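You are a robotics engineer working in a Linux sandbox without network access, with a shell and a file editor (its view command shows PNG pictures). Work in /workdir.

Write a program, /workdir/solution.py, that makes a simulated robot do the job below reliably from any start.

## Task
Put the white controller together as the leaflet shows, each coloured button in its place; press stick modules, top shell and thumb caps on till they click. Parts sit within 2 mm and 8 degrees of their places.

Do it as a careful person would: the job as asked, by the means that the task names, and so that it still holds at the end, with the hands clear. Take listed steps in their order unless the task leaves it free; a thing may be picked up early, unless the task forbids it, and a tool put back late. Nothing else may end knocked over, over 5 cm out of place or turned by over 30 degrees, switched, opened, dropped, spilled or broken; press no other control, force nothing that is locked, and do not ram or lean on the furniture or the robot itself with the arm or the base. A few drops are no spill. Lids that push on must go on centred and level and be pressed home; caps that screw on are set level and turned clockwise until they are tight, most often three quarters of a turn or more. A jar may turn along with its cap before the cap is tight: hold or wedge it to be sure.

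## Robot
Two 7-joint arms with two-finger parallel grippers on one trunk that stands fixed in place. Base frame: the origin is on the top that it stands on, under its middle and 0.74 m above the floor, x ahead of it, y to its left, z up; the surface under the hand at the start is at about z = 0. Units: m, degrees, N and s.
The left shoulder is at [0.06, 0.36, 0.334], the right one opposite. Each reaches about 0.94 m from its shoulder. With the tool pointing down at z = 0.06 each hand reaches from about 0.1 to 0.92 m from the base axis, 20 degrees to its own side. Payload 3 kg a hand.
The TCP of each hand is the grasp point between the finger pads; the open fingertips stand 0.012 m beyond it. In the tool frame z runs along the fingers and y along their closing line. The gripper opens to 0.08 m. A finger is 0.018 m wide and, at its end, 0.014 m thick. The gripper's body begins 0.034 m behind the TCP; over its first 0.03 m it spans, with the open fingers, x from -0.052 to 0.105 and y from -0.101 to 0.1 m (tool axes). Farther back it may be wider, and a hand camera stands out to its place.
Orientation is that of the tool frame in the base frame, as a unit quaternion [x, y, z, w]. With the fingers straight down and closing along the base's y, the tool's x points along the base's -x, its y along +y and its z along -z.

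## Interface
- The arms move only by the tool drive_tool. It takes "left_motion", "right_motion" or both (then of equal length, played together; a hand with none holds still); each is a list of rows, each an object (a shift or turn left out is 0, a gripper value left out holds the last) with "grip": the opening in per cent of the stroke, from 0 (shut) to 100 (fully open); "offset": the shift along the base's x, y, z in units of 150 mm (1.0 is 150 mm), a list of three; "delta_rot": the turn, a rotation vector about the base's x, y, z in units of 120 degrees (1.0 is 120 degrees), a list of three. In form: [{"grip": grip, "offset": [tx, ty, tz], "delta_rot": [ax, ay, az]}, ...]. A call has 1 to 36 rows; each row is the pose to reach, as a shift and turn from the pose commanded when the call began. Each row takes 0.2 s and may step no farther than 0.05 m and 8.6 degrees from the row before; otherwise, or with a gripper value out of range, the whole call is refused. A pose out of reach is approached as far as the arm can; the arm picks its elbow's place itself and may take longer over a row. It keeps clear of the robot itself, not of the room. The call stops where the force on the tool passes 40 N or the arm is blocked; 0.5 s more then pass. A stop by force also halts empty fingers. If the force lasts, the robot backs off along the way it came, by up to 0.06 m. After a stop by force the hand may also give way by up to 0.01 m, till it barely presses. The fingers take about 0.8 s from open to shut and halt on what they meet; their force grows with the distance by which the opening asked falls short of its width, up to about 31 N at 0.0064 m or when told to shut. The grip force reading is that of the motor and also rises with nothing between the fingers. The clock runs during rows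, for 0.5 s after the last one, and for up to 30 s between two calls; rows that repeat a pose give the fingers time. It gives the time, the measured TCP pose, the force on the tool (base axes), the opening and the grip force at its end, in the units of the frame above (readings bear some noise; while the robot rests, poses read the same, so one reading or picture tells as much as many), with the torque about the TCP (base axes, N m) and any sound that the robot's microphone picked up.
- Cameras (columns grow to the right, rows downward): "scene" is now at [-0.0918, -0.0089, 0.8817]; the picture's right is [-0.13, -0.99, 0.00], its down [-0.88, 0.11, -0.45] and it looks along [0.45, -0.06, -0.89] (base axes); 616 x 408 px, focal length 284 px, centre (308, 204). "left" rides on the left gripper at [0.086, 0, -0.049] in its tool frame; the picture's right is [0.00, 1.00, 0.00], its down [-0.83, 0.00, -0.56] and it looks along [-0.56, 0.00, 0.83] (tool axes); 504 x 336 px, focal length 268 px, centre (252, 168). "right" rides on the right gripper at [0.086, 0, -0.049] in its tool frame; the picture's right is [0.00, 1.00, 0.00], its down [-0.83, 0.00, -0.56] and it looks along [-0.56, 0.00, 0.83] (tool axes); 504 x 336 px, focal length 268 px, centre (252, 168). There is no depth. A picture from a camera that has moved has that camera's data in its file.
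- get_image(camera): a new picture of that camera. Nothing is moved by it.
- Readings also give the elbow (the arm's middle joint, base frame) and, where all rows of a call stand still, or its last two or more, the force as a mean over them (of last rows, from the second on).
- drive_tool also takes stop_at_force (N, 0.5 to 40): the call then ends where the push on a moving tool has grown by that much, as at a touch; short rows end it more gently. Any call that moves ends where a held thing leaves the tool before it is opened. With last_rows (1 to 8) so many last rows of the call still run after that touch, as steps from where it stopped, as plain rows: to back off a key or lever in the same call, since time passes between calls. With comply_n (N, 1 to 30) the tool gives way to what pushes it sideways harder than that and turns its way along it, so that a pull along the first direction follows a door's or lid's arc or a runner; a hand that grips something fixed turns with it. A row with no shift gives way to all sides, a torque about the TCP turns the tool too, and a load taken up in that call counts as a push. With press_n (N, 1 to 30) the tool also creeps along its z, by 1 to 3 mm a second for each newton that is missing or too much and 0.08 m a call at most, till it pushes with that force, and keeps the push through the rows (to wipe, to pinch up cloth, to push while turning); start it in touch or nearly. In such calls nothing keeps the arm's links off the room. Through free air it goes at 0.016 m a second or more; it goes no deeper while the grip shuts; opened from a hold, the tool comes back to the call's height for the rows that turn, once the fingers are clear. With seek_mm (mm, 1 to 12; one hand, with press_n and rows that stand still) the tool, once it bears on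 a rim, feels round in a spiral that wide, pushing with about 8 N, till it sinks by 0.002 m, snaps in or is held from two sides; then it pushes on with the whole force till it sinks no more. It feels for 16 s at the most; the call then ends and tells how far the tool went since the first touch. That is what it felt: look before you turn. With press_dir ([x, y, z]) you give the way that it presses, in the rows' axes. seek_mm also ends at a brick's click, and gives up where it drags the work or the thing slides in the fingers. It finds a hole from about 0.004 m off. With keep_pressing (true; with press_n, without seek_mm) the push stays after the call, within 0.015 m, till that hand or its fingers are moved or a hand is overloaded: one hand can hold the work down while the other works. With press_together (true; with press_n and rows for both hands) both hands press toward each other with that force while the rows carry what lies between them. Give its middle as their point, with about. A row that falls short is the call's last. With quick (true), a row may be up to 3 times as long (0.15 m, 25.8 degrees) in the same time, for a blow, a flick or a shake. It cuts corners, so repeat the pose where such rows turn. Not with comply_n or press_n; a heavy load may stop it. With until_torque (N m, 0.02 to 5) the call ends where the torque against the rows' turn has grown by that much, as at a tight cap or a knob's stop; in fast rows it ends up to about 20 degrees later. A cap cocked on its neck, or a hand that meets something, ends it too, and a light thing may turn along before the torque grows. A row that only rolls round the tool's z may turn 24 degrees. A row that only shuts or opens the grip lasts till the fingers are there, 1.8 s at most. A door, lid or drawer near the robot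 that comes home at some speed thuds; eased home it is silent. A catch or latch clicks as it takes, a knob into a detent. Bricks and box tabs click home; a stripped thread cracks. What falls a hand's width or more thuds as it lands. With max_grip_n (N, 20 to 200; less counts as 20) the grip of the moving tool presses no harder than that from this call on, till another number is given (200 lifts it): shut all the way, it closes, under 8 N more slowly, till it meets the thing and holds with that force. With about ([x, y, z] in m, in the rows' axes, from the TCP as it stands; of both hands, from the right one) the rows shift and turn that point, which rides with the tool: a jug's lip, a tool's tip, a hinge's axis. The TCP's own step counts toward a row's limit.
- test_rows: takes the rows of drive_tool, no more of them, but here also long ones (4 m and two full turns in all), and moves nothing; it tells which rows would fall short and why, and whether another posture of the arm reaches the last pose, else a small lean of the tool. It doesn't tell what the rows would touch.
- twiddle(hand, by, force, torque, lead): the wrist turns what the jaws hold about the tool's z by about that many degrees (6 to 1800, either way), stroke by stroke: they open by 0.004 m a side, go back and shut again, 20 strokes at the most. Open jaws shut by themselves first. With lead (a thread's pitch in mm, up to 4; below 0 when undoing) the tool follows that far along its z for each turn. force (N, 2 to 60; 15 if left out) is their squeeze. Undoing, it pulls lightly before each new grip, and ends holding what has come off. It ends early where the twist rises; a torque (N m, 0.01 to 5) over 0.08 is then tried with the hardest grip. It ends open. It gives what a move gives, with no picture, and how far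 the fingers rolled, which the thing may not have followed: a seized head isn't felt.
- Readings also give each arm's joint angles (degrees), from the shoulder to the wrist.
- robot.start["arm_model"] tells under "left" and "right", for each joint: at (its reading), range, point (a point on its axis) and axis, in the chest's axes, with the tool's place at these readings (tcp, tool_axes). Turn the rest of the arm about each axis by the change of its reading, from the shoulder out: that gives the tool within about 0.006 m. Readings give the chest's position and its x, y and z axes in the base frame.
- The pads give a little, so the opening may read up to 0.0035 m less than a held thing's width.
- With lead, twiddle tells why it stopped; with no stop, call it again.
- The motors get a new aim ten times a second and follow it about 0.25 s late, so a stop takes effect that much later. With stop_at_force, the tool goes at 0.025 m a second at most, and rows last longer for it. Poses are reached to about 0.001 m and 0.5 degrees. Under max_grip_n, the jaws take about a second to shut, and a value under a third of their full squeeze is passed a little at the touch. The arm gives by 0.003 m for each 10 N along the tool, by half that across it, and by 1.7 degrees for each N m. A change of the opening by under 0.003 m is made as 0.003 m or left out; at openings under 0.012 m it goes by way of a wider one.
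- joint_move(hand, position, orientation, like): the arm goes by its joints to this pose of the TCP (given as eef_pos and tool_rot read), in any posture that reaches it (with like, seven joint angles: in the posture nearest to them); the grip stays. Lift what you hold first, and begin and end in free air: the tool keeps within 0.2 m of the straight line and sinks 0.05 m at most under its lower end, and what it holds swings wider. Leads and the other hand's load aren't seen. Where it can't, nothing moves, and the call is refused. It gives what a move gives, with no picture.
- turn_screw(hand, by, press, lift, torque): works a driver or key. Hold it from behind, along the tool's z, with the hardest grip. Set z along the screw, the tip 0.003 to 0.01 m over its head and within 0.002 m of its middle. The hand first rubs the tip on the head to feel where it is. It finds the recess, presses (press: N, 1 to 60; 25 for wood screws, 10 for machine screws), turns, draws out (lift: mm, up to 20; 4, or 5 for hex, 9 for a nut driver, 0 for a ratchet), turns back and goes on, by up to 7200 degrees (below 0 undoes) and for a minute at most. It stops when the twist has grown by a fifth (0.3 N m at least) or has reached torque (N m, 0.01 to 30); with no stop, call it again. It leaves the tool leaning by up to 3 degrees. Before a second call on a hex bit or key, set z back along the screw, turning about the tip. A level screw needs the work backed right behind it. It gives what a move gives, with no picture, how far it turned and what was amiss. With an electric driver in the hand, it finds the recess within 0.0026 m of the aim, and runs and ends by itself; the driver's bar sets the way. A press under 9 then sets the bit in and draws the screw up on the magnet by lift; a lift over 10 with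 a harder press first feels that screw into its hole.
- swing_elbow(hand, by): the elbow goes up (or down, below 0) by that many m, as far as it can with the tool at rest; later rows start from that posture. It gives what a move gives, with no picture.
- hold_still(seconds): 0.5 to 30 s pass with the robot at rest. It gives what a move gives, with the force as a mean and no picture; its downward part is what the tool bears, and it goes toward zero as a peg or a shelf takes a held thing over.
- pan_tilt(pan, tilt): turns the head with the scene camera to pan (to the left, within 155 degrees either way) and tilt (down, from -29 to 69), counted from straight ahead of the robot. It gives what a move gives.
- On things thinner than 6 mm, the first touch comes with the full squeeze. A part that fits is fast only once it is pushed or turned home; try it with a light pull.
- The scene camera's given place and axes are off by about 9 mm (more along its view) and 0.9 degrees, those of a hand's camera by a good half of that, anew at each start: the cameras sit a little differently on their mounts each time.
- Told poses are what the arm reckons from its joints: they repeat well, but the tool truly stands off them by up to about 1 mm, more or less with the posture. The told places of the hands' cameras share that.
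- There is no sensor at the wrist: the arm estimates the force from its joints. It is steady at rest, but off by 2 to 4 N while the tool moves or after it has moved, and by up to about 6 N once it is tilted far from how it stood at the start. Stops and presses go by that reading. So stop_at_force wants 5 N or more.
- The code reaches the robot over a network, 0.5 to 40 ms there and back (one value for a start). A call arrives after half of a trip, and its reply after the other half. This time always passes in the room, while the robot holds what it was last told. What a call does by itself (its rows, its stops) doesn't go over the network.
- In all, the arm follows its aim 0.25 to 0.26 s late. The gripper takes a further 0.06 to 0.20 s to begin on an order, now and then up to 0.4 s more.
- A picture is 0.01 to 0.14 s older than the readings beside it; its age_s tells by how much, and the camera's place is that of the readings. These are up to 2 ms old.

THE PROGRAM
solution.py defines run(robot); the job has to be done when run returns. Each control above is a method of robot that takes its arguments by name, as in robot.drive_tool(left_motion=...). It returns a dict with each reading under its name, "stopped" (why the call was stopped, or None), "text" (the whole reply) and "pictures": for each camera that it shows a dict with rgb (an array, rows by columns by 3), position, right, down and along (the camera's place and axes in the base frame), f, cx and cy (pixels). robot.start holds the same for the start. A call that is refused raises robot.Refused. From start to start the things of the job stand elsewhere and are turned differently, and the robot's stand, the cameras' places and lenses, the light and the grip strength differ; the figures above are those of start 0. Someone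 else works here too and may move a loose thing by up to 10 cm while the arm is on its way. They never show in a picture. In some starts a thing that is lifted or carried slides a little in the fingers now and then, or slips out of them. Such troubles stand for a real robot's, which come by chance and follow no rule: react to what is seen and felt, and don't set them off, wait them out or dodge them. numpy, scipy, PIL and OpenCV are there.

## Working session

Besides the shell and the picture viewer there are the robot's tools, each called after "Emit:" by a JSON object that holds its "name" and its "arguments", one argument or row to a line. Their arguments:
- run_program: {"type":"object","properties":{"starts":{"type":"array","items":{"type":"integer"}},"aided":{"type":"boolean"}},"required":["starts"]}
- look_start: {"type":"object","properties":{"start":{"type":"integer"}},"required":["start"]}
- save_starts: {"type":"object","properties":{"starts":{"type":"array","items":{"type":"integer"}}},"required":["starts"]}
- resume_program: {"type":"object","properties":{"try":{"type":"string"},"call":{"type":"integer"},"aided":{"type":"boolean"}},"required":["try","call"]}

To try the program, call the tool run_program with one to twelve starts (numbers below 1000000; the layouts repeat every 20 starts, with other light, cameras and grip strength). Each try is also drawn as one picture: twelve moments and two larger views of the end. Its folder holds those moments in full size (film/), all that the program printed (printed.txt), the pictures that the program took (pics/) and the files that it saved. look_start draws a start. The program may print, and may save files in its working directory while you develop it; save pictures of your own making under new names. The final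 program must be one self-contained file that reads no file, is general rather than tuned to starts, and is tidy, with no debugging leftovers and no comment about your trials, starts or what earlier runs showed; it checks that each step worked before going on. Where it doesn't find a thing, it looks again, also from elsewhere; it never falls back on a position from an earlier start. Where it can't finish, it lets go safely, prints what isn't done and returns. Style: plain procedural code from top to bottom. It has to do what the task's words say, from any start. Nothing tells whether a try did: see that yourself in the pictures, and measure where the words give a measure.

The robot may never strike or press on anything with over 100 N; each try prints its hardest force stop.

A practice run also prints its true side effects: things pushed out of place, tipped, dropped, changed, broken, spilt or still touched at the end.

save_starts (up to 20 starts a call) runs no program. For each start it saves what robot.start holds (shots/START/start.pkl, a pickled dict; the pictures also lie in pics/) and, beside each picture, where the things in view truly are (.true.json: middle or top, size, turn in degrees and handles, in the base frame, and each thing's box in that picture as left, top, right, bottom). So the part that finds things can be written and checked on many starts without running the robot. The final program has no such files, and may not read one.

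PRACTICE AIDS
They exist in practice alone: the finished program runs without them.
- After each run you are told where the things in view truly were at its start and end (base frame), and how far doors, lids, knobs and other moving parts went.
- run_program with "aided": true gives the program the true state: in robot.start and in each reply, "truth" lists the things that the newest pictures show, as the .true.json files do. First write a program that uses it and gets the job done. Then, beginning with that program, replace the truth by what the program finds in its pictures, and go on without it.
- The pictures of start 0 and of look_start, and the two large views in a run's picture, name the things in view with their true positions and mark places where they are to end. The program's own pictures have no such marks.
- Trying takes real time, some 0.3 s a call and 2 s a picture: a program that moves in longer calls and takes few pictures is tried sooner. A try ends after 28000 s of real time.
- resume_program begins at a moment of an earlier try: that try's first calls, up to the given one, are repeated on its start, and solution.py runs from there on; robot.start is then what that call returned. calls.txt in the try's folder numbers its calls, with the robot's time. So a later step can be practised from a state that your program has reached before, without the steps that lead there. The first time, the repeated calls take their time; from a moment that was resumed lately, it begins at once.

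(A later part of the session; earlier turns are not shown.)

```bash
cd /workdir; ls; cat mk.sh; wc -l src/*
```

```text
audit.py
ba.py
bg.py
cal.pkl
cal0.npy
dev.py
drops.py
ed.py
elb.py
exp
gaps.py
gw.py
lg.sh
lib0.py
lib1.py
m1.py
m2.py
m3.py
mk.sh
mount008.npy
mount009.npy
pics
q.py
rec.py
resume.py
resume2.py
rg.sh
runs
shots
solution.py
src
start0
sweep.py
t0.py
t1.py
t10.py
t11.py
t12.py
t13.py
t14.py
t15.py
t16.py
t17.py
t18.py
t19.py
t2.py
t20.py
t21.py
t22.py
t23.py
t24.py
t25.py
t26.py
t27.py
t28.py
t29.py
t3.py
t30.py
t31.py
t32.py
t33.py
t34.py
t35.py
t36.py
t37.py
t38.py
t39.py
t4.py
t40.py
t41.py
t42.py
t43.py
t44.py
t45.py
t46.py
t47.py
t5.py
t6.py
t7.py
t8.py
t9.py
tmp
tools.py
v.py
#!/bin/bash
# usage: mk.sh [final | experiment.py] -> solution.py
cd /workdir
if [ "$1" = final ]; then (for f in src/[0a-y]_*.py; do cat $f; echo; echo; done) | grep -v '#dev$' | python -c "import sys;print(sys.stdin.read().rstrip())" > solution.py
else (for f in src/[0a-y]_*.py; do cat $f; echo; echo; done; cat rec.py $1) > solution.py; fi
python -c "import ast;ast.parse(open('solution.py').read())"
   35 src/0_head.py
  134 src/a_geom.py
   26 src/b_models.py
   36 src/b_parts.py
  168 src/c_fit.py
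  206 src/d_arm.py
  336 src/e_see.py
  310 src/f_plan.py
  522 src/g_act.py
  102 src/h_job.py
 1875 total
```

```bash
cd /workdir; ./mk.sh final; wc -l solution.py; sed -n 1,620p solution.py
```

```text
1842 solution.py
from contextlib import suppress
from functools import partial
from itertools import accumulate, permutations, product, takewhile

import cv2
import numpy as np
from numpy.linalg import inv, norm, pinv
from scipy import ndimage
from scipy.optimize import least_squares
from scipy.spatial import cKDTree
from scipy.spatial.transform import Rotation


class Record:
    def __init__(self, **fields):
        self.__dict__.update(fields)


class Stuck(Exception):
    """The job cannot go on."""


VOXEL = 0.4
UPPER_ARM, FOREARM, WRIST = 326.6, 392.8, 207.0
SIDE = {'left': 1, 'right': -1}
DOWN = np.diag([-1.0, 1.0, -1.0, 1.0])
CAMERA = np.array([[0, -0.8271, -0.5621, 86], [1, 0, 0, 0], [0, -0.5621, 0.8271, -49], [0, 0, 0, 1]])
TRAY_SIZE, TRAY_MIDDLE = np.array([540.0, 260.0, 7.05]), np.array([0.0, 7.0, 0.0])
LEAFLET_SIZE = (420.0, 302.0)
LEANS = (-32, 51)
BODY_RADIUS = 107.0
HIGH = 180.0
SLOWLY = (3, 3, 3, 2, 2, 2, 1.5, 1.5)
state = Record(mount=dict.fromkeys(SIDE, CAMERA), white=dict.fromkeys(SIDE, np.zeros(3)), leaflet=None, things=[],
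               seats=[], failed=[], refuted=[], hand='right', load=None, inspected=None, clicked=False, misses=0)


# ---------------------------------------------------------------- geometry

def frame(position=(0, 0, 0), rotvec=(0, 0, 0)):
    """A 4 x 4 pose from a shift (mm) and a rotation vector (degrees)."""
    pose = np.eye(4)
    pose[:3, :3] = cv2.Rodrigues(np.radians(np.asarray(rotvec, float)))[0]
    pose[:3, 3] = position
    return pose


def flat(x, y, z=0.0, yaw=0.0):
    return frame((x, y, z), (0, 0, yaw))


def apply(pose, points):
    return np.asarray(points, float) @ pose[:3, :3].T + pose[:3, 3]


def rotvec_of(pose):
    return Rotation.from_matrix(pose[:3, :3]).as_rotvec(degrees=True)


def yaw_of(pose):
    return np.degrees(np.arctan2(pose[1, 0] - pose[0, 1], pose[0, 0] + pose[1, 1]))


def tilt_of(pose):
    return np.degrees(np.arccos(np.clip(pose[2, 2], -1, 1)))


def heading(vector):
    return np.degrees(np.arctan2(vector[1], vector[0]))


def wrap(angle, period=360.0):
    return (angle + period / 2) % period - period / 2


def unit(vectors):
    return vectors / np.maximum(norm(vectors, axis=-1, keepdims=True), 1e-9)


def nudged(pose, change, pivot=(0, 0, 0)):
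    """The pose shifted by change[:3] and turned by change[3:6] about one of its own points, in the outer axes."""
    centre = apply(pose, pivot)
    return frame(centre + change[:3], change[3:6]) @ frame(-centre) @ pose


# ---------------------------------------------------------------- shapes of the parts

def rounded(corners):
    """The outline through corners (x, y, radius), listed anticlockwise."""
    corners = np.array(corners, float)
    points = []
    for before, (x, y, radius), after in zip(np.roll(corners, 1, 0), corners, np.roll(corners, -1, 0)):
        into, out = unit(np.array([x, y]) - before[:2]), unit(after[:2] - [x, y])
        bend = wrap(heading(out) - heading(into))
        inward = np.sign(bend) * np.array([-into[1], into[0]])
        centre = [x, y] - into * radius * np.tan(np.radians(abs(bend)) / 2) + inward * radius
        for share in np.linspace(0, 1, int(abs(bend) / 10) + 2 if radius else 1):
            angle = np.radians(heading(-inward) + share * bend)
            points.append(centre + radius * np.array([np.cos(angle), np.sin(angle)]))
    points = np.array(points)
    return points[norm(points - np.roll(points, 1, 0), axis=1) > 0.02]


def circle(radius, x=0.0, y=0.0):
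    angles = np.linspace(0, 2 * np.pi, 40, endpoint=False)
    return np.c_[x + radius * np.cos(angles), y + radius * np.sin(angles)]


def box(width, depth, x=0.0, y=0.0, yaw=0.0, radius=0.0):
    points = rounded([(i * width / 2, j * depth / 2, radius) for i, j in ((1, -1), (1, 1), (-1, 1), (-1, -1))])
    return points @ flat(0, 0, 0, yaw)[:2, :2].T + [x, y]


def cross(reach, half, x=0.0):
    arm = np.array([[reach, -half], [reach, half], [half, half]])
    return np.vstack([arm @ flat(0, 0, 0, yaw)[:2, :2].T for yaw in (0, 90, 180, 270)]) + [x, 4 if x else 0]


def inset(outline, by):
    along = unit(unit(np.roll(outline, -1, 0) - outline) + unit(outline - np.roll(outline, 1, 0)))
    return outline + by * np.c_[-along[:, 1], along[:, 0]]


def ribs(x, y, span, length, low, high, yaw=0.0):
    """The four ribs of a square socket, their middles span apart."""
    return [(box(1.5, length, *apply(flat(x, y, 0, yaw + side), (span / 2, 0, 0))[:2], yaw + side), low, high)
            for side in (0, 90, 180, 270)]


def edge_samples(solid, spacing):
    """Rows of point, tangent, the normals of the two faces that meet there, and whether they meet sharply."""
    outline, low, high, rise, bevel = (*solid, 0.0, 0.0)[:5]
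    sides = unit(np.roll(outline, -1, 0) - outline) @ [[0, -1, 0], [1, 0, 0]]
    up = np.tile([0.0, 0.0, 1.0], (len(outline), 1))
    slopes = unit(sides * rise + up * bevel)
    rims = [(outline, low, sides, -up), (inset(outline, bevel), high, slopes if rise else sides, up)]
    rows = []
    for rim, z, first, second in rims + ([(outline, high - rise, sides, slopes)] if rise else []):
        loop = np.c_[np.vstack([rim, rim[:1]]), np.full(len(rim) + 1, z)]
        lengths = np.r_[0, np.cumsum(norm(np.diff(loop, axis=0), axis=1))]
        for s in np.arange(spacing / 2, lengths[-1], spacing):
            k = np.searchsorted(lengths, s) - 1
            tangent = unit(loop[k + 1] - loop[k])
            rows.append(np.r_[loop[k] + tangent * (s - lengths[k]), tangent, first[k], second[k], first[k] @ second[k] < 0.8])
    for corner, side, before in zip(outline, sides, np.roll(sides, 1, 0)):
        for z in np.arange(low + 0.9, high - rise - 0.5, spacing) if high - low > 2.5 else ():
            rows.append(np.r_[corner, z, 0, 0, 1, side, before, side @ before < 0.8])
    return np.array(rows)


def build(solids, spacing=1.0):
    """Edge samples, a voxel grid, points inside and sparse points on the outside of a part made of prisms: (outline, low,
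    high), and for a bevelled top also the bevel's height and width. Clockwise outlines are holes."""
    rows = np.vstack([edge_samples(solid, spacing) for solid in solids])
    least, most = rows[:, :3].min(0), rows[:, :3].max(0)
    grid = np.zeros(((most - least + 2) / VOXEL).astype(int)[::-1], np.uint8)
    for solid in solids:
        outline, low, high, rise, bevel = (*solid, 0.0, 0.0)[:5]
        filled = cv2.contourArea(outline.astype(np.float32), True) > 0
        for z, layer in zip(least[2] - 1 + VOXEL * np.arange(len(grid)), grid):
            if low - VOXEL / 2 <= z <= high + VOXEL / 2:
                cut = inset(outline, np.interp(z, [high - rise, high], [0, bevel])) if rise else outline
                cv2.fillPoly(layer, [np.round((cut - least[:2] + 1) / VOXEL * 16).astype(np.int32)], int(filled), shift=4)
    grid = ndimage.binary_erosion(grid)
    cells = np.argwhere(grid)[:, ::-1]
    tops = np.argwhere(grid[:-1, ::10, ::10] & ~grid[1:, ::10, ::10])[:, ::-1] * [10, 10, 1] * VOXEL + least - 1
    corners = rows[np.unique(np.round(rows[:, :3] / 2), axis=0, return_index=True)[1], :3]
    return Record(points=rows[:, :3], tangents=rows[:, 3:6], first=rows[:, 6:9], second=rows[:, 9:12], sharp=rows[:, 12] > 0,
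                  grid=grid, corner=least - 1, inside=np.random.default_rng(0).choice(cells, 80) * VOXEL + least - 1,
                  sparse=np.vstack([corners, tops]), middle=(least + most) / 2, size=most - least,
                  radius=norm((most - least)[:2]) / 2)


def make_shapes():
    half = [(35.6, -29, 8), (45.0, -77.3, 18.95), (82.3, -70.0, 18.95), (70, -6.5, 20), (70, 29, 17)]
    outline = rounded(half + [(-x, y, radius) for x, y, radius in half[::-1]])
    lower = [(outline, 0, 12.6), (inset(outline, 2.4)[::-1], 2.9, 12.6)]
    for x in (-58.5, 58.5):
        lower += [(circle(12.6, x, -48), 2.9, 8.5), (circle(10.5, x, -48)[::-1], 2.9, 8.5, 0.8, 0.7)]
    lower += [(circle(3.5, x, y), 2.9, 13.7) for x, y in ((-54, 9), (54, 9), (-31.8, -18), (31.8, -18))]
    lower += [(circle(3.9, x, 20), 2.9, 13.7) for x in (-30, 24)] + [(circle(1.5, x, 20), 13.7, 19.5) for x in (-30, 24)]
    lower += [(box(32, 1.4, 0, y), 2.9, 6.2) for y in (-19.3, 13.3)] + [(box(1.4, 21, x, -3), 2.9, 6.2) for x in (-24.6, 24.6)]
    lower += [(box(14, 2, 0, -25.3), 9.3, 16.6)] + [(box(12, 2, x, 25.2), 9.3, 16.6) for x in (-44, 44)] + [(box(2, 12, x, 3), 9.3, 16.6) for x in (-66.1, 66.1)]
    top = [(outline, 0, 18.3), (cross(12.8, 4.7, -42)[::-1], 15.7, 18.3)] + [(circle(7.9, x, -13)[::-1], 15.7, 18.3) for x in (-15, 15)]
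    top += [(circle(5.5, x, y)[::-1], 15.7, 18.3) for x, y in ((29.5, 4), (54.5, 4), (42, 16.5), (42, -8.5))]
    board = [(box(126.3, 46.3, 0, 0.22, radius=10), 1.3, 3.6)] + [(circle(2.1, x, 20)[::-1], 1.3, 3.6) for x in (-30, 24)]
    board += ribs(-42, 4, 24.6, 15, 3.6, 6.1) + ribs(-15, -13, 18.3, 11, 3.6, 5.6) + ribs(15, -13, 18.3, 11, 3.6, 5.6) + ribs(42, 4, 35.4, 14, 3.6, 6.1, 45)
    board += [(box(11, 11, -3, 11), 3.6, 4.2), (box(9, 6, -3, 20), 3.6, 4.6), (box(60, 20), 0, 1.3)]
    weight = np.vstack([(-1.6, -7.9), circle(8.05)[np.r_[-10:11]], (-1.6, 7.9)])
    motor = [(circle(10), 0, 18, 0.7, 0.7), (circle(10.02), 10.5, 14.2), (weight, 19, 23.8)]
    module = [(box(16, 16), 0, 11.5), (box(9, 16.1), 3, 10), (box(16.1, 9), 3, 10), (box(12, 12), 11.5, 12), (circle(3.4), 12, 15.5), (circle(2.0), 15.5, 22)]
    pad = [(box(32.7, 32.7, yaw=45, radius=7.4), 0, 2)]
    for x, y in ((12.5, 0), (0, 12.5), (-12.5, 0), (0, -12.5)):
        pad += [(circle(7.2, x, y), 2, 6.3), (circle(5.0, x, y)[::-1], 2, 6.3, 0.8, 0.7)]
    return {'lower shell': build(lower, 2.0), 'top shell': build(top, 2.0), 'board': build(board, 1.5),
            'battery': build([(box(46, 30, radius=0.5), 0, 8)]), 'motor': build(motor), 'motor mark': build([(weight, 23.4, 23.8)], 0.5), 'module': build(module, 0.7),
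            'direction pad': build([(box(22.2, 22.2, radius=1.5), 0, 2.5), (cross(12, 4), 2.5, 18.5)]), 'button pad': build(pad),
            'button': build([(circle(4.5), 0, 17, 2.0, 1.0)], 0.7),
            'cap': build([(circle(6), 0, 10), (circle(9.5), 10, 14.4, 1.5, 1.4)], 0.7)}


def make_kinds():
    """The kinds of part. colours: see colours_of; period: the turn that leaves the part alike; tilts: those at which
    it can rest; grips: direction, width and place along the fingers' face, and spare ones that serve only for moving
    it; patch: half width, foot and top of the face that the fingers press on; tips and offsets: where the fingertips
    may be when it is put in; entry: the height from which it engages; seeks: whether it may be rubbed on its seat's
    rim to find the way in; mark: the piece of a round part that shows its turn."""
    def kind(name, colours, period, tilts=(0,), grips=(), patch=None, tips=(), offsets=(0,), entry=0.0, clicks=False,
             spare=()):
        return Record(name=name, shape=shapes['button' if name.endswith(' button') else name], period=period,
                      colours=np.reshape(colours, (-1, 3)), tilts=tilts, grips=grips, patch=patch, tips=tips,
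                      offsets=offsets, entry=entry, clicks=clicks, spare=spare, mark=shapes.get(name + ' mark'),
                      seeks=name not in ('top shell', 'cap') and not name.endswith(' button'))

    def square(width, depth=None):
        return [(turn, depth if depth and turn % 180 else width, 0) for turn in range(0, 360, 90)]

    def all_round(width):
        return [(turn, width, 0) for turn in range(0, 360, 15)]

    shapes = make_shapes()
    hues = {'teal': (-0.65, -0.72, 0), 'yellow': (-0.45, 0.25, -1.24), 'purple': (-0.55, 0.31, 0.63), 'orange': (-0.6, 0.61, -0.7)}
    kinds = [
        kind('lower shell', (-0.9, 0, 0), 360),
        kind('top shell', (0.3, 0.04, -0.07), 360, (0,), square(58)[1::2], (6, 0, 18), (6,), (0, 14, -14), 8, True),
        kind('board', (-0.6, -0.6, -0.34), 360, (0,), square(46.3)[1::2], (6, 1.3, 3.6), (0.9,), (20, -20, 26, -26), 6.5),
        kind('battery', (-0.3, -0.4, 0.42), 180, (0,), square(46, 30), (15, 0, 8), (4,), (0, 4, -4), 3.5),
        kind('motor', [(-0.25, 0.2, -0.45), (-0.2, 0.15, -0.25), (-0.1, 0.15, -0.1)], 360, (0, 90, 180),
             all_round(20), (0, 0, 18), (11,), (0, 3, -3), 6),
        kind('module', [(-0.05, 0.01, -0.08), (-0.1, -0.12, -0.15)], 90, (0, 90), square(16), (8, 0, 11.5), (3.5, 6), (0, 3, -3), 3, True),
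        kind('direction pad', (-0.8, 0.02, 0), 90, (0, 90, 180), square(24), (4, 2.5, 18.5), (6, 10), (0, 3, -3), 3),
        kind('button pad', (0.15, 0.02, -0.07), 90, (0, 180), square(39.4), (0, 0, 6.3), (1.8, 3), (0, 3, -3), 3,
             spare=[(turn, 32.1, place) for turn in range(45, 360, 90) for place in (-8.84, 8.84)]),
        kind('cap', (-1.25, 0.03, -0.02), 15, (0, 71, 180), all_round(19), (0, 9, 13), (6, 8.5), (0, 2, -2), 7, True)]
    kinds += [kind(hue + ' button', colour, 15, (0, 90, 180), all_round(9), (0, 0, 15), (7, 10),
                   (0, 3.5, -3.5), 5) for hue, colour in hues.items()]
    return {kind.name: kind for kind in kinds}


# ---------------------------------------------------------------- fitting shapes to pictures

def project(view, points):
    """Pixels of points given in the camera's frame."""
    return points[..., :2] / np.maximum(points[..., 2:], 1.0) * view.focal + view.centre


def camera_of(view):
    return view.told @ state.mount[view.camera]


def lookup(image, pixels, border=cv2.BORDER_REPLICATE):
    pixels = np.asarray(pixels, np.float32)
    if pixels.ndim == 2:
        return lookup(image, pixels[:, None], border)[:, 0]
    return cv2.remap(image, pixels, None, cv2.INTER_LINEAR, borderMode=border)


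def hidden(shape, points, eye, reach=24.0):
    """Which of the points the shape hides from the eye; all in the shape's frame."""
    steps = np.r_[np.arange(0.8, 5, 0.6), np.arange(5, 24, 1.0), np.arange(24, reach, 1.8)]
    rays = points[:, None] + unit(eye - points)[:, None] * steps[:, None]
    cells = np.clip(np.round((rays - shape.corner) / VOXEL).astype(int), 0, np.array(shape.grid.shape[::-1]) - 1)
    return shape.grid[cells[..., 2], cells[..., 1], cells[..., 0]].any(1)


def visible_edges(shape, to_camera, view, others=(), count=2000):
    """Indices, pixels and picture normals of the edge samples in sight; the other things may hide some."""
    eye = inv(to_camera)[:3, 3]
    rays = eye - shape.points
    first, second = (shape.first * rays).sum(1) > 0, (shape.second * rays).sum(1) > 0
    index = np.flatnonzero((first != second) | (shape.sharp & first))
    index = index[::len(index) // (2 * count) + 1]
    index = index[~hidden(shape, shape.points[index], eye)]
    for other in others:
        to_other = inv(view.told @ other.held if other is state.load else other.pose) @ camera_of(view)
        index = index[~hidden(other.kind.shape, apply(to_other @ to_camera, shape.points[index]), to_other[:3, 3], 130.0)]
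    if not len(index):
        return index, np.zeros((0, 2)), np.zeros((0, 2))
< truncated lines 280-326 >
...pply(placed(values + 0.01 * np.eye(len(spread))[k], view), shape.points[index]))
                         for k in free]
                slopes = np.stack([((other - pixels) * normals).sum(1) / 0.01 for other in moved], 1)
                sights.append((slopes, *find_edges(view, pixels, normals, reach), normals))
        if not sights:
            return values, 0.0
        slopes, offsets, clears, _ = map(np.concatenate, zip(*sights))
        step = robust_step(slopes, offsets, clears, reach * np.array([1, 0.6, 0.4, 0.3]), values[free], spread[free])
        values[free] += step
    shares = []
    for slopes, offsets, clears, normals in sights:
        left = offsets - slopes @ step
        left -= normals @ robust_step(normals, left, clears, (1.5, 0.9, 0.6), np.zeros(2), np.full(2, 0.7))
        shares.append(clears ** 3 * np.exp(-(left / 0.9) ** 2))
    return values, float(np.concatenate(shares).mean())


def fit_pose(shape, views, pose, spread, reaches=(5, 3, 2, 2, 1.5), others=()):
    """The pose refined within the spread (three shifts, three turns, base axes), and the share of edges matched.
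    The other things may hide parts of it."""
    def placed(values, view):
        return inv(camera_of(view)) @ nudged(pose, values, shape.middle)

    values, match = fit_edges(shape, views, placed, spread, reaches, others)
    return nudged(pose, values, shape.middle), match


def edge_field(view, blur):
    """The picture's edges as doubled-angle unit vectors, blurred by so many pixels."""
    if blur not in view.fields:
        gy, gx = np.gradient(view.tones, axis=(0, 1))
        power = (gx ** 2 + gy ** 2).sum(2)
        around = cv2.GaussianBlur(power, (0, 0), 2.0)
        weight = view.free / (0.5 * power + 0.5 * around + view.noise ** 2)
        field = np.dstack([(gx ** 2 - gy ** 2).sum(2) * weight, (2 * gx * gy).sum(2) * weight])
        view.fields[blur] = cv2.GaussianBlur(field, (0, 0), blur)
    return view.fields[blur]


def scan(shape, views, poses, radius, step=1.0, count=120, others=()):
    """Slide each pose over the table within the radius; gives (score, pose) of each one's best place, best first."""
    line = np.arange(-int(radius / step), int(radius / step) + 1) * step
    shifts = np.array([(x, y) for x in line for y in line if np.hypot(x, y) <= radius], np.float32)
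    found = []
    for pose in poses:
        scores = np.zeros(len(shifts))
        for view in views:
            to_camera = inv(camera_of(view))
            index, pixels, normals = visible_edges(shape, to_camera @ pose, view, others, count)
            if len(index) < 5:
                continue
            points = apply(to_camera @ pose, shape.points[index]).astype(np.float32)
            moved = project(view, points + (shifts @ to_camera[:3, :2].T.astype(np.float32))[:, None])
            blur = max(0.5, round(step * view.focal / points[:, 2].mean()) * 0.5)
            doubled = np.c_[normals[:, 0] ** 2 - normals[:, 1] ** 2, 2 * normals[:, 0] * normals[:, 1]]
            seen = lookup(edge_field(view, blur), moved, cv2.BORDER_CONSTANT)
            scores += seen.reshape(len(shifts), -1) @ doubled.ravel().astype(np.float32) / len(index) / len(views)
        found.append((scores.max(), flat(*shifts[scores.argmax()]) @ pose))
    return sorted(found, key=lambda item: -item[0])


def fit_mount(hand, shape, views, pose):
    """Find how the hand's camera sits from views of one part; gives the part's pose and the share of edges matched."""
    def placed(values, view):
        return inv(view.told @ CAMERA @ frame(values[6:9], values[9:])) @ nudged(pose, values, shape.middle)

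    def misses(values):
        offsets = [project(view, apply(placed(values, view), marks)) - seen for view, seen in zip(views, targets)]
        return np.r_[np.ravel(offsets), values / spread]

    marks, values = shape.points[::60], np.zeros(12)
    spread = np.array([8, 8, 6, 0.2, 0.2, 3, 4, 4, 6, 0.7, 0.7, 0.7])
    state.mount[hand] = CAMERA
    for radius, heights in ((18, (-9, -6, -3, 0, 3, 6, 9)), (4, (-2, 0, 2))):
        guess, targets = nudged(pose, values, shape.middle), []
        for view in views:
            tries = [nudged(guess, [0, 0, z, 0, 0, yaw], shape.middle) for z in heights for yaw in (-1.5, 0, 1.5)]
            single = fit_pose(shape, [view], scan(shape, [view], tries, radius)[0][1], [2, 2, 2, 0.2, 0.2, 1], (3, 2, 1.5))[0]
            targets.append(project(view, apply(inv(camera_of(view)) @ single, marks)))
        start = least_squares(misses, values, loss='cauchy').x
        values, match = fit_edges(shape, views, placed, spread, (3, 2, 2, 1.5), start=start)
        state.mount[hand] = CAMERA @ frame(values[6:9], values[9:])
    return nudged(pose, values, shape.middle), match


# ---------------------------------------------------------------- moving the arms

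def tool_at(position, yaw, lean=0.0):
    """A tool pose with the fingers down. At yaw 0 the camera is on the robot's side; lean raises the camera."""
    return frame(position, (0, 0, yaw)) @ frame(rotvec=(0, lean, 0)) @ DOWN


def tool_pose(hand):
    pose = frame(1000 * np.array(state.reading[hand + '_eef_pos']))
    pose[:3, :3] = Rotation.from_quat(state.reading[hand + '_tool_rot']).as_matrix()
    return pose


def shoulder(hand):
    return np.array([60.0, 360.0 * SIDE[hand], 334.0])


def easy_yaw(hand, position):
    """The yaw at which the wrist is in the middle of its range."""
    return heading(position - shoulder(hand)) - 45 * SIDE[hand]


def joints_for(hand, tool):
    """The places of the wrist and the elbow and the seven joint angles at this pose, with the elbow straight up."""
    rolls = np.radians(np.arange(-209, 120, 3.0))[:, None]
    axis, side = tool[:3, 2], SIDE[hand]
    outward = -np.cos(rolls) * tool[:3, 0] - side * np.sin(rolls) * tool[:3, 1]
    wrist = tool[:3, 3] - WRIST * axis - 88 * outward
    span = wrist - shoulder(hand)
    length, radial = norm(span, axis=1), unit(span * [1, 1, 0])
    at_wrist = np.arccos(np.clip((FOREARM ** 2 + length ** 2 - UPPER_ARM ** 2) / (2 * FOREARM * length), -1, 1))
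    slope = (np.arccos(span[:, 2] / length) + at_wrist + np.radians(12.1))[:, None]
    forearm = np.sin(slope) * radial + np.cos(slope) * [0, 0, 1]
    hinge, across = np.cross(outward, axis), np.cross([0, 0, 1], radial)
    twist = np.degrees(np.arctan2((np.cross(across, hinge) * forearm).sum(1), (hinge * across).sum(1)))
    k = np.argmin(600 * abs((hinge * forearm).sum(1)) + abs(twist))
    at_elbow = np.arccos(np.clip((FOREARM ** 2 + UPPER_ARM ** 2 - length[k] ** 2) / (2 * FOREARM * UPPER_ARM), -1, 1))
    bend = 206.8 - np.degrees(at_elbow)
    lift = np.degrees(slope[k, 0]) - bend
    fold = np.degrees(np.arctan2(forearm[k] @ outward[k], forearm[k] @ axis))
    elbow = shoulder(hand) + radial[k] * UPPER_ARM * np.sin(np.radians(lift + 14.6))
    angles = [-side * heading(span[k]), lift, 0, bend, -side * twist[k], fold, np.degrees(rolls[k, 0])]
    return wrist[k], elbow, np.array(angles)


def arm_at(hand, angles):
    """The tool's pose, and the joints' axes and a point on each, at these joint angles."""
    model, pose, axes, points = state.arms[hand], frame((0, 0, shoulder(hand)[2])), [], []
    for turn, axis, point in zip(angles - model['at'], np.array(model['axis']), 1000 * np.array(model['point'])):
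        axes.append(pose[:3, :3] @ axis)
        points.append(apply(pose, point))
        pose = pose @ frame(point, axis * turn) @ frame(-point)
    tool = frame(1000 * np.array(model['tcp']))
    tool[:3, :3] = np.transpose(model['tool_axes'])
    return pose @ tool, np.array(axes), np.array(points)


def follow(hand, angles, pose):
    """The joint angles with which the arm gets from these to a pose near by: it changes them as little as it can."""
    for _ in range(2):
        tool, axes, points = arm_at(hand, angles)
        slopes = np.c_[np.cross(axes, tool[:3, 3] - points) / 1000, axes].T
        angles = angles + pinv(slopes) @ np.r_[np.degrees(pose - tool)[:3, 3] / 1000, rotvec_of(pose @ inv(tool))]
    return angles


def joint_angles(hand):
    return np.array(state.reading[hand + '_joint angles'])


def postures_along(hand, angles, poses):
    return list(accumulate(poses, partial(follow, hand), initial=angles))[1:]


def leeway(hand, angles):
    """How far the arm is from the ends of its joints (in degrees) and from the head's mast, the table's ends and the
    wall on the right (in steps of 3 mm)."""
    low, high = np.transpose(state.arms[hand]['range'])
    tool, _, (*_, elbow, wrist, _, _) = arm_at(hand, angles)
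    lengths = [norm(wrist[:2]) - 100, norm(apply(tool, (0, 0, -WRIST))[:2]) - 80, elbow[1] - shoulder('right')[1] + 45,
               490 - abs(apply(inv(state.base), wrist)[0])]
    return min(*(angles - low), *(high - angles), angles[3] - 25, min(lengths) / 3)


def tool_numbers(hand, pose):
    """Position, lean (as a rotation vector, after the yaw) and yaw, the yaw counted the way the wrist can turn."""
    axis = np.cross([0, 0, -1.0], pose[:3, 2])
    lean = unit(axis) * np.degrees(np.arctan2(norm(axis), -pose[2, 2]))
    middle = easy_yaw(hand, pose[:3, 3])
    yaw = middle + wrap(yaw_of(frame(rotvec=-lean) @ pose @ DOWN) - middle)
    return np.r_[pose[:3, 3], apply(flat(0, 0, 0, -yaw), lean), yaw]


def way_between(hand, start, goal, step=45.0):
    first = tool_numbers(hand, start)
    change = tool_numbers(hand, goal) - first
    rows = int(np.ceil(max(norm(change[:3]) / step, norm(change[3:]) / 7.5, 0.1)))
    stations = first + np.outer(np.arange(1, rows + 1) / rows, change)
    return [flat(*numbers[:3], numbers[6]) @ frame(rotvec=numbers[3:6]) @ DOWN for numbers in stations]


def rows_for(hand, poses, grip=None):
    aim = state.aim[hand]
    rows = [{'offset': list((pose[:3, 3] - aim[:3, 3]) / 150), 'delta_rot': list(rotvec_of(pose @ inv(aim)) / 120)}
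            for pose in poses]
    return [dict(row, grip=float(np.clip(grip / 0.8, 0, 100))) for row in rows] if grip is not None else rows


def got_there(hand, goal, reading):
    """Take in the reading after a move. True if the tool is at the goal."""
    state.reading = reading
    state.clicked |= 'snap' in (reading.get('heard') or '')
    miss = inv(goal) @ tool_pose(hand)
    there = not reading.get('stopped') and norm(miss[:3, 3]) < 5 and norm(rotvec_of(miss)) < 3
    state.aim[hand] = goal if there else tool_pose(hand)
    return there


def drive(hand, poses, grip=None, **options):
    """Play the poses, with the jaws going to grip (mm), but stop short of the arm's limits, where it would swing its
    elbow out. True if the tool got to the last one."""
    for start in range(0, len(poses), 22):
        part = poses[start:start + 22]
        now, *ahead = (leeway(hand, angles) for angles in postures_along(hand, joint_angles(hand), [state.aim[hand]] + part))
        count = len(list(takewhile(lambda spare: spare > min(1.5, now - 0.3), ahead)))
        if count:
            reading = state.robot.drive_tool(**{hand + '_motion': rows_for(hand, part[:count], grip)}, **options)
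        if not count or not got_there(hand, part[count - 1], reading) or count < len(part):
            return False
    return True


def swing(hand, goal):
    """Go to the goal by the joints, which also sets the elbow straight up. True if the tool got there."""
    angles, turn = joints_for(hand, goal)[2], Rotation.from_matrix(goal[:3, :3]).as_quat()
    if leeway(hand, angles) > 0:
        with suppress(state.robot.Refused):
            reading = state.robot.joint_move(hand=hand, position=list(goal[:3, 3] / 1000), orientation=list(turn),
                                             like=list(angles))
            return got_there(hand, goal, reading)
    return False


def move(hand, *goals, grip=None, step=45.0, rest=0, **options):
    poses = [state.aim[hand]]
    for goal in goals:
        poses += way_between(hand, poses[-1], goal, step)
    return drive(hand, poses[1:] + poses[-1:] * rest, grip, **options)


def shift(hand, x=0.0, y=0.0, z=0.0, **options):
    return move(hand, frame((x, y, z)) @ state.aim[hand], **options)


def opening(hand):
    return 1000 * state.reading[hand + '_finger_gap']


def hand_blocks(gap):
    """The hand as blocks (least corner, most corner) in the tool's frame; the first six are the fingers."""
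    half = gap / 2
    finger = [((-9, half, -7), (9, half + 14, 12)), ((-10, half + 4, -18), (10, half + 21, -7)),
              ((-10.5, half + 4, -45), (10.5, half + 27, -18))]
    body = [((-22, -101, -110), (22, 101, -34)), ((-52, -18, -80), (-22, 18, -44)), ((-55, -55, -260), (55, 55, -110)),
            ((22, -16, -85), (78, 16, -36)), ((78, -22, -95), (105, 22, -55))]
    return np.array(finger + [((x0, -y1, z0), (x1, -y0, z1)) for (x0, y0, z0), (x1, y1, z1) in finger] + body)


def corners_of(blocks):
    return blocks[..., list(product((0, 1), repeat=3)), [0, 1, 2]].reshape(-1, 3)


def make_view(picture, camera):
    """A picture made ready for fitting. A hand camera's place is reckoned from the tool's reading."""
    told = frame(1000 * np.array(picture['position']))
    told[:3, :3] = Rotation.from_matrix(np.array([picture['right'], picture['down'], picture['along']]).T).as_matrix()
    tones = cv2.GaussianBlur(np.sqrt(picture['rgb'].astype(np.float32) + 4), (0, 0), 0.7)
    grain = np.median(norm(tones[1:-1, 2:] - tones[1:-1, :-2], axis=2)) / 2
    view = Record(camera=camera, told=told, focal=picture['f'], rgb=picture['rgb'], tones=tones, fields={},
                           centre=np.array([picture['cx'], picture['cy']]) - 0.5, noise=2.5 * grain + 0.03)
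    covered = np.pad(np.zeros(np.subtract(tones.shape[:2], 2), np.uint8), 1, constant_values=1)
    if camera in SIDE:
        view.told = told @ inv(CAMERA)
        view.told[:3, 3] = tool_pose(camera)[:3, 3]
        for block in hand_blocks(opening(camera))[:6]:
            pixels = project(view, apply(inv(state.mount[camera]), corners_of(block)))
            cv2.fillConvexPoly(covered, cv2.convexHull(pixels.round().astype(np.int32)), 1)
    view.free = 1.0 - cv2.dilate(covered, np.ones((5, 5), np.uint8)).astype(np.float32)
    return view


def photo(camera):
    return make_view(state.robot.get_image(camera=camera)['pictures'][camera], camera)


def viewing_pose(target, yaw, lean, distance, lowest=50.0):
    """The tool pose whose camera has the target in the middle of its picture."""
    pose = tool_at((0, 0, 0), yaw, lean)
    sight, lens = (pose @ CAMERA)[:3, 2:].T
    position = np.asarray(target, float) - lens - sight * distance
    return frame(position + sight * max(lowest - position[2], 0) / sight[2]) @ pose


# ---------------------------------------------------------------- finding things

def floor_at(points):
    """The height of the tray or the table under each point."""
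    local = apply(inv(state.base), points) - TRAY_MIDDLE
    return state.base[2, 3] - TRAY_SIZE[2] * (np.abs(local[..., :2]) > TRAY_SIZE[:2] / 2).any(-1)
```

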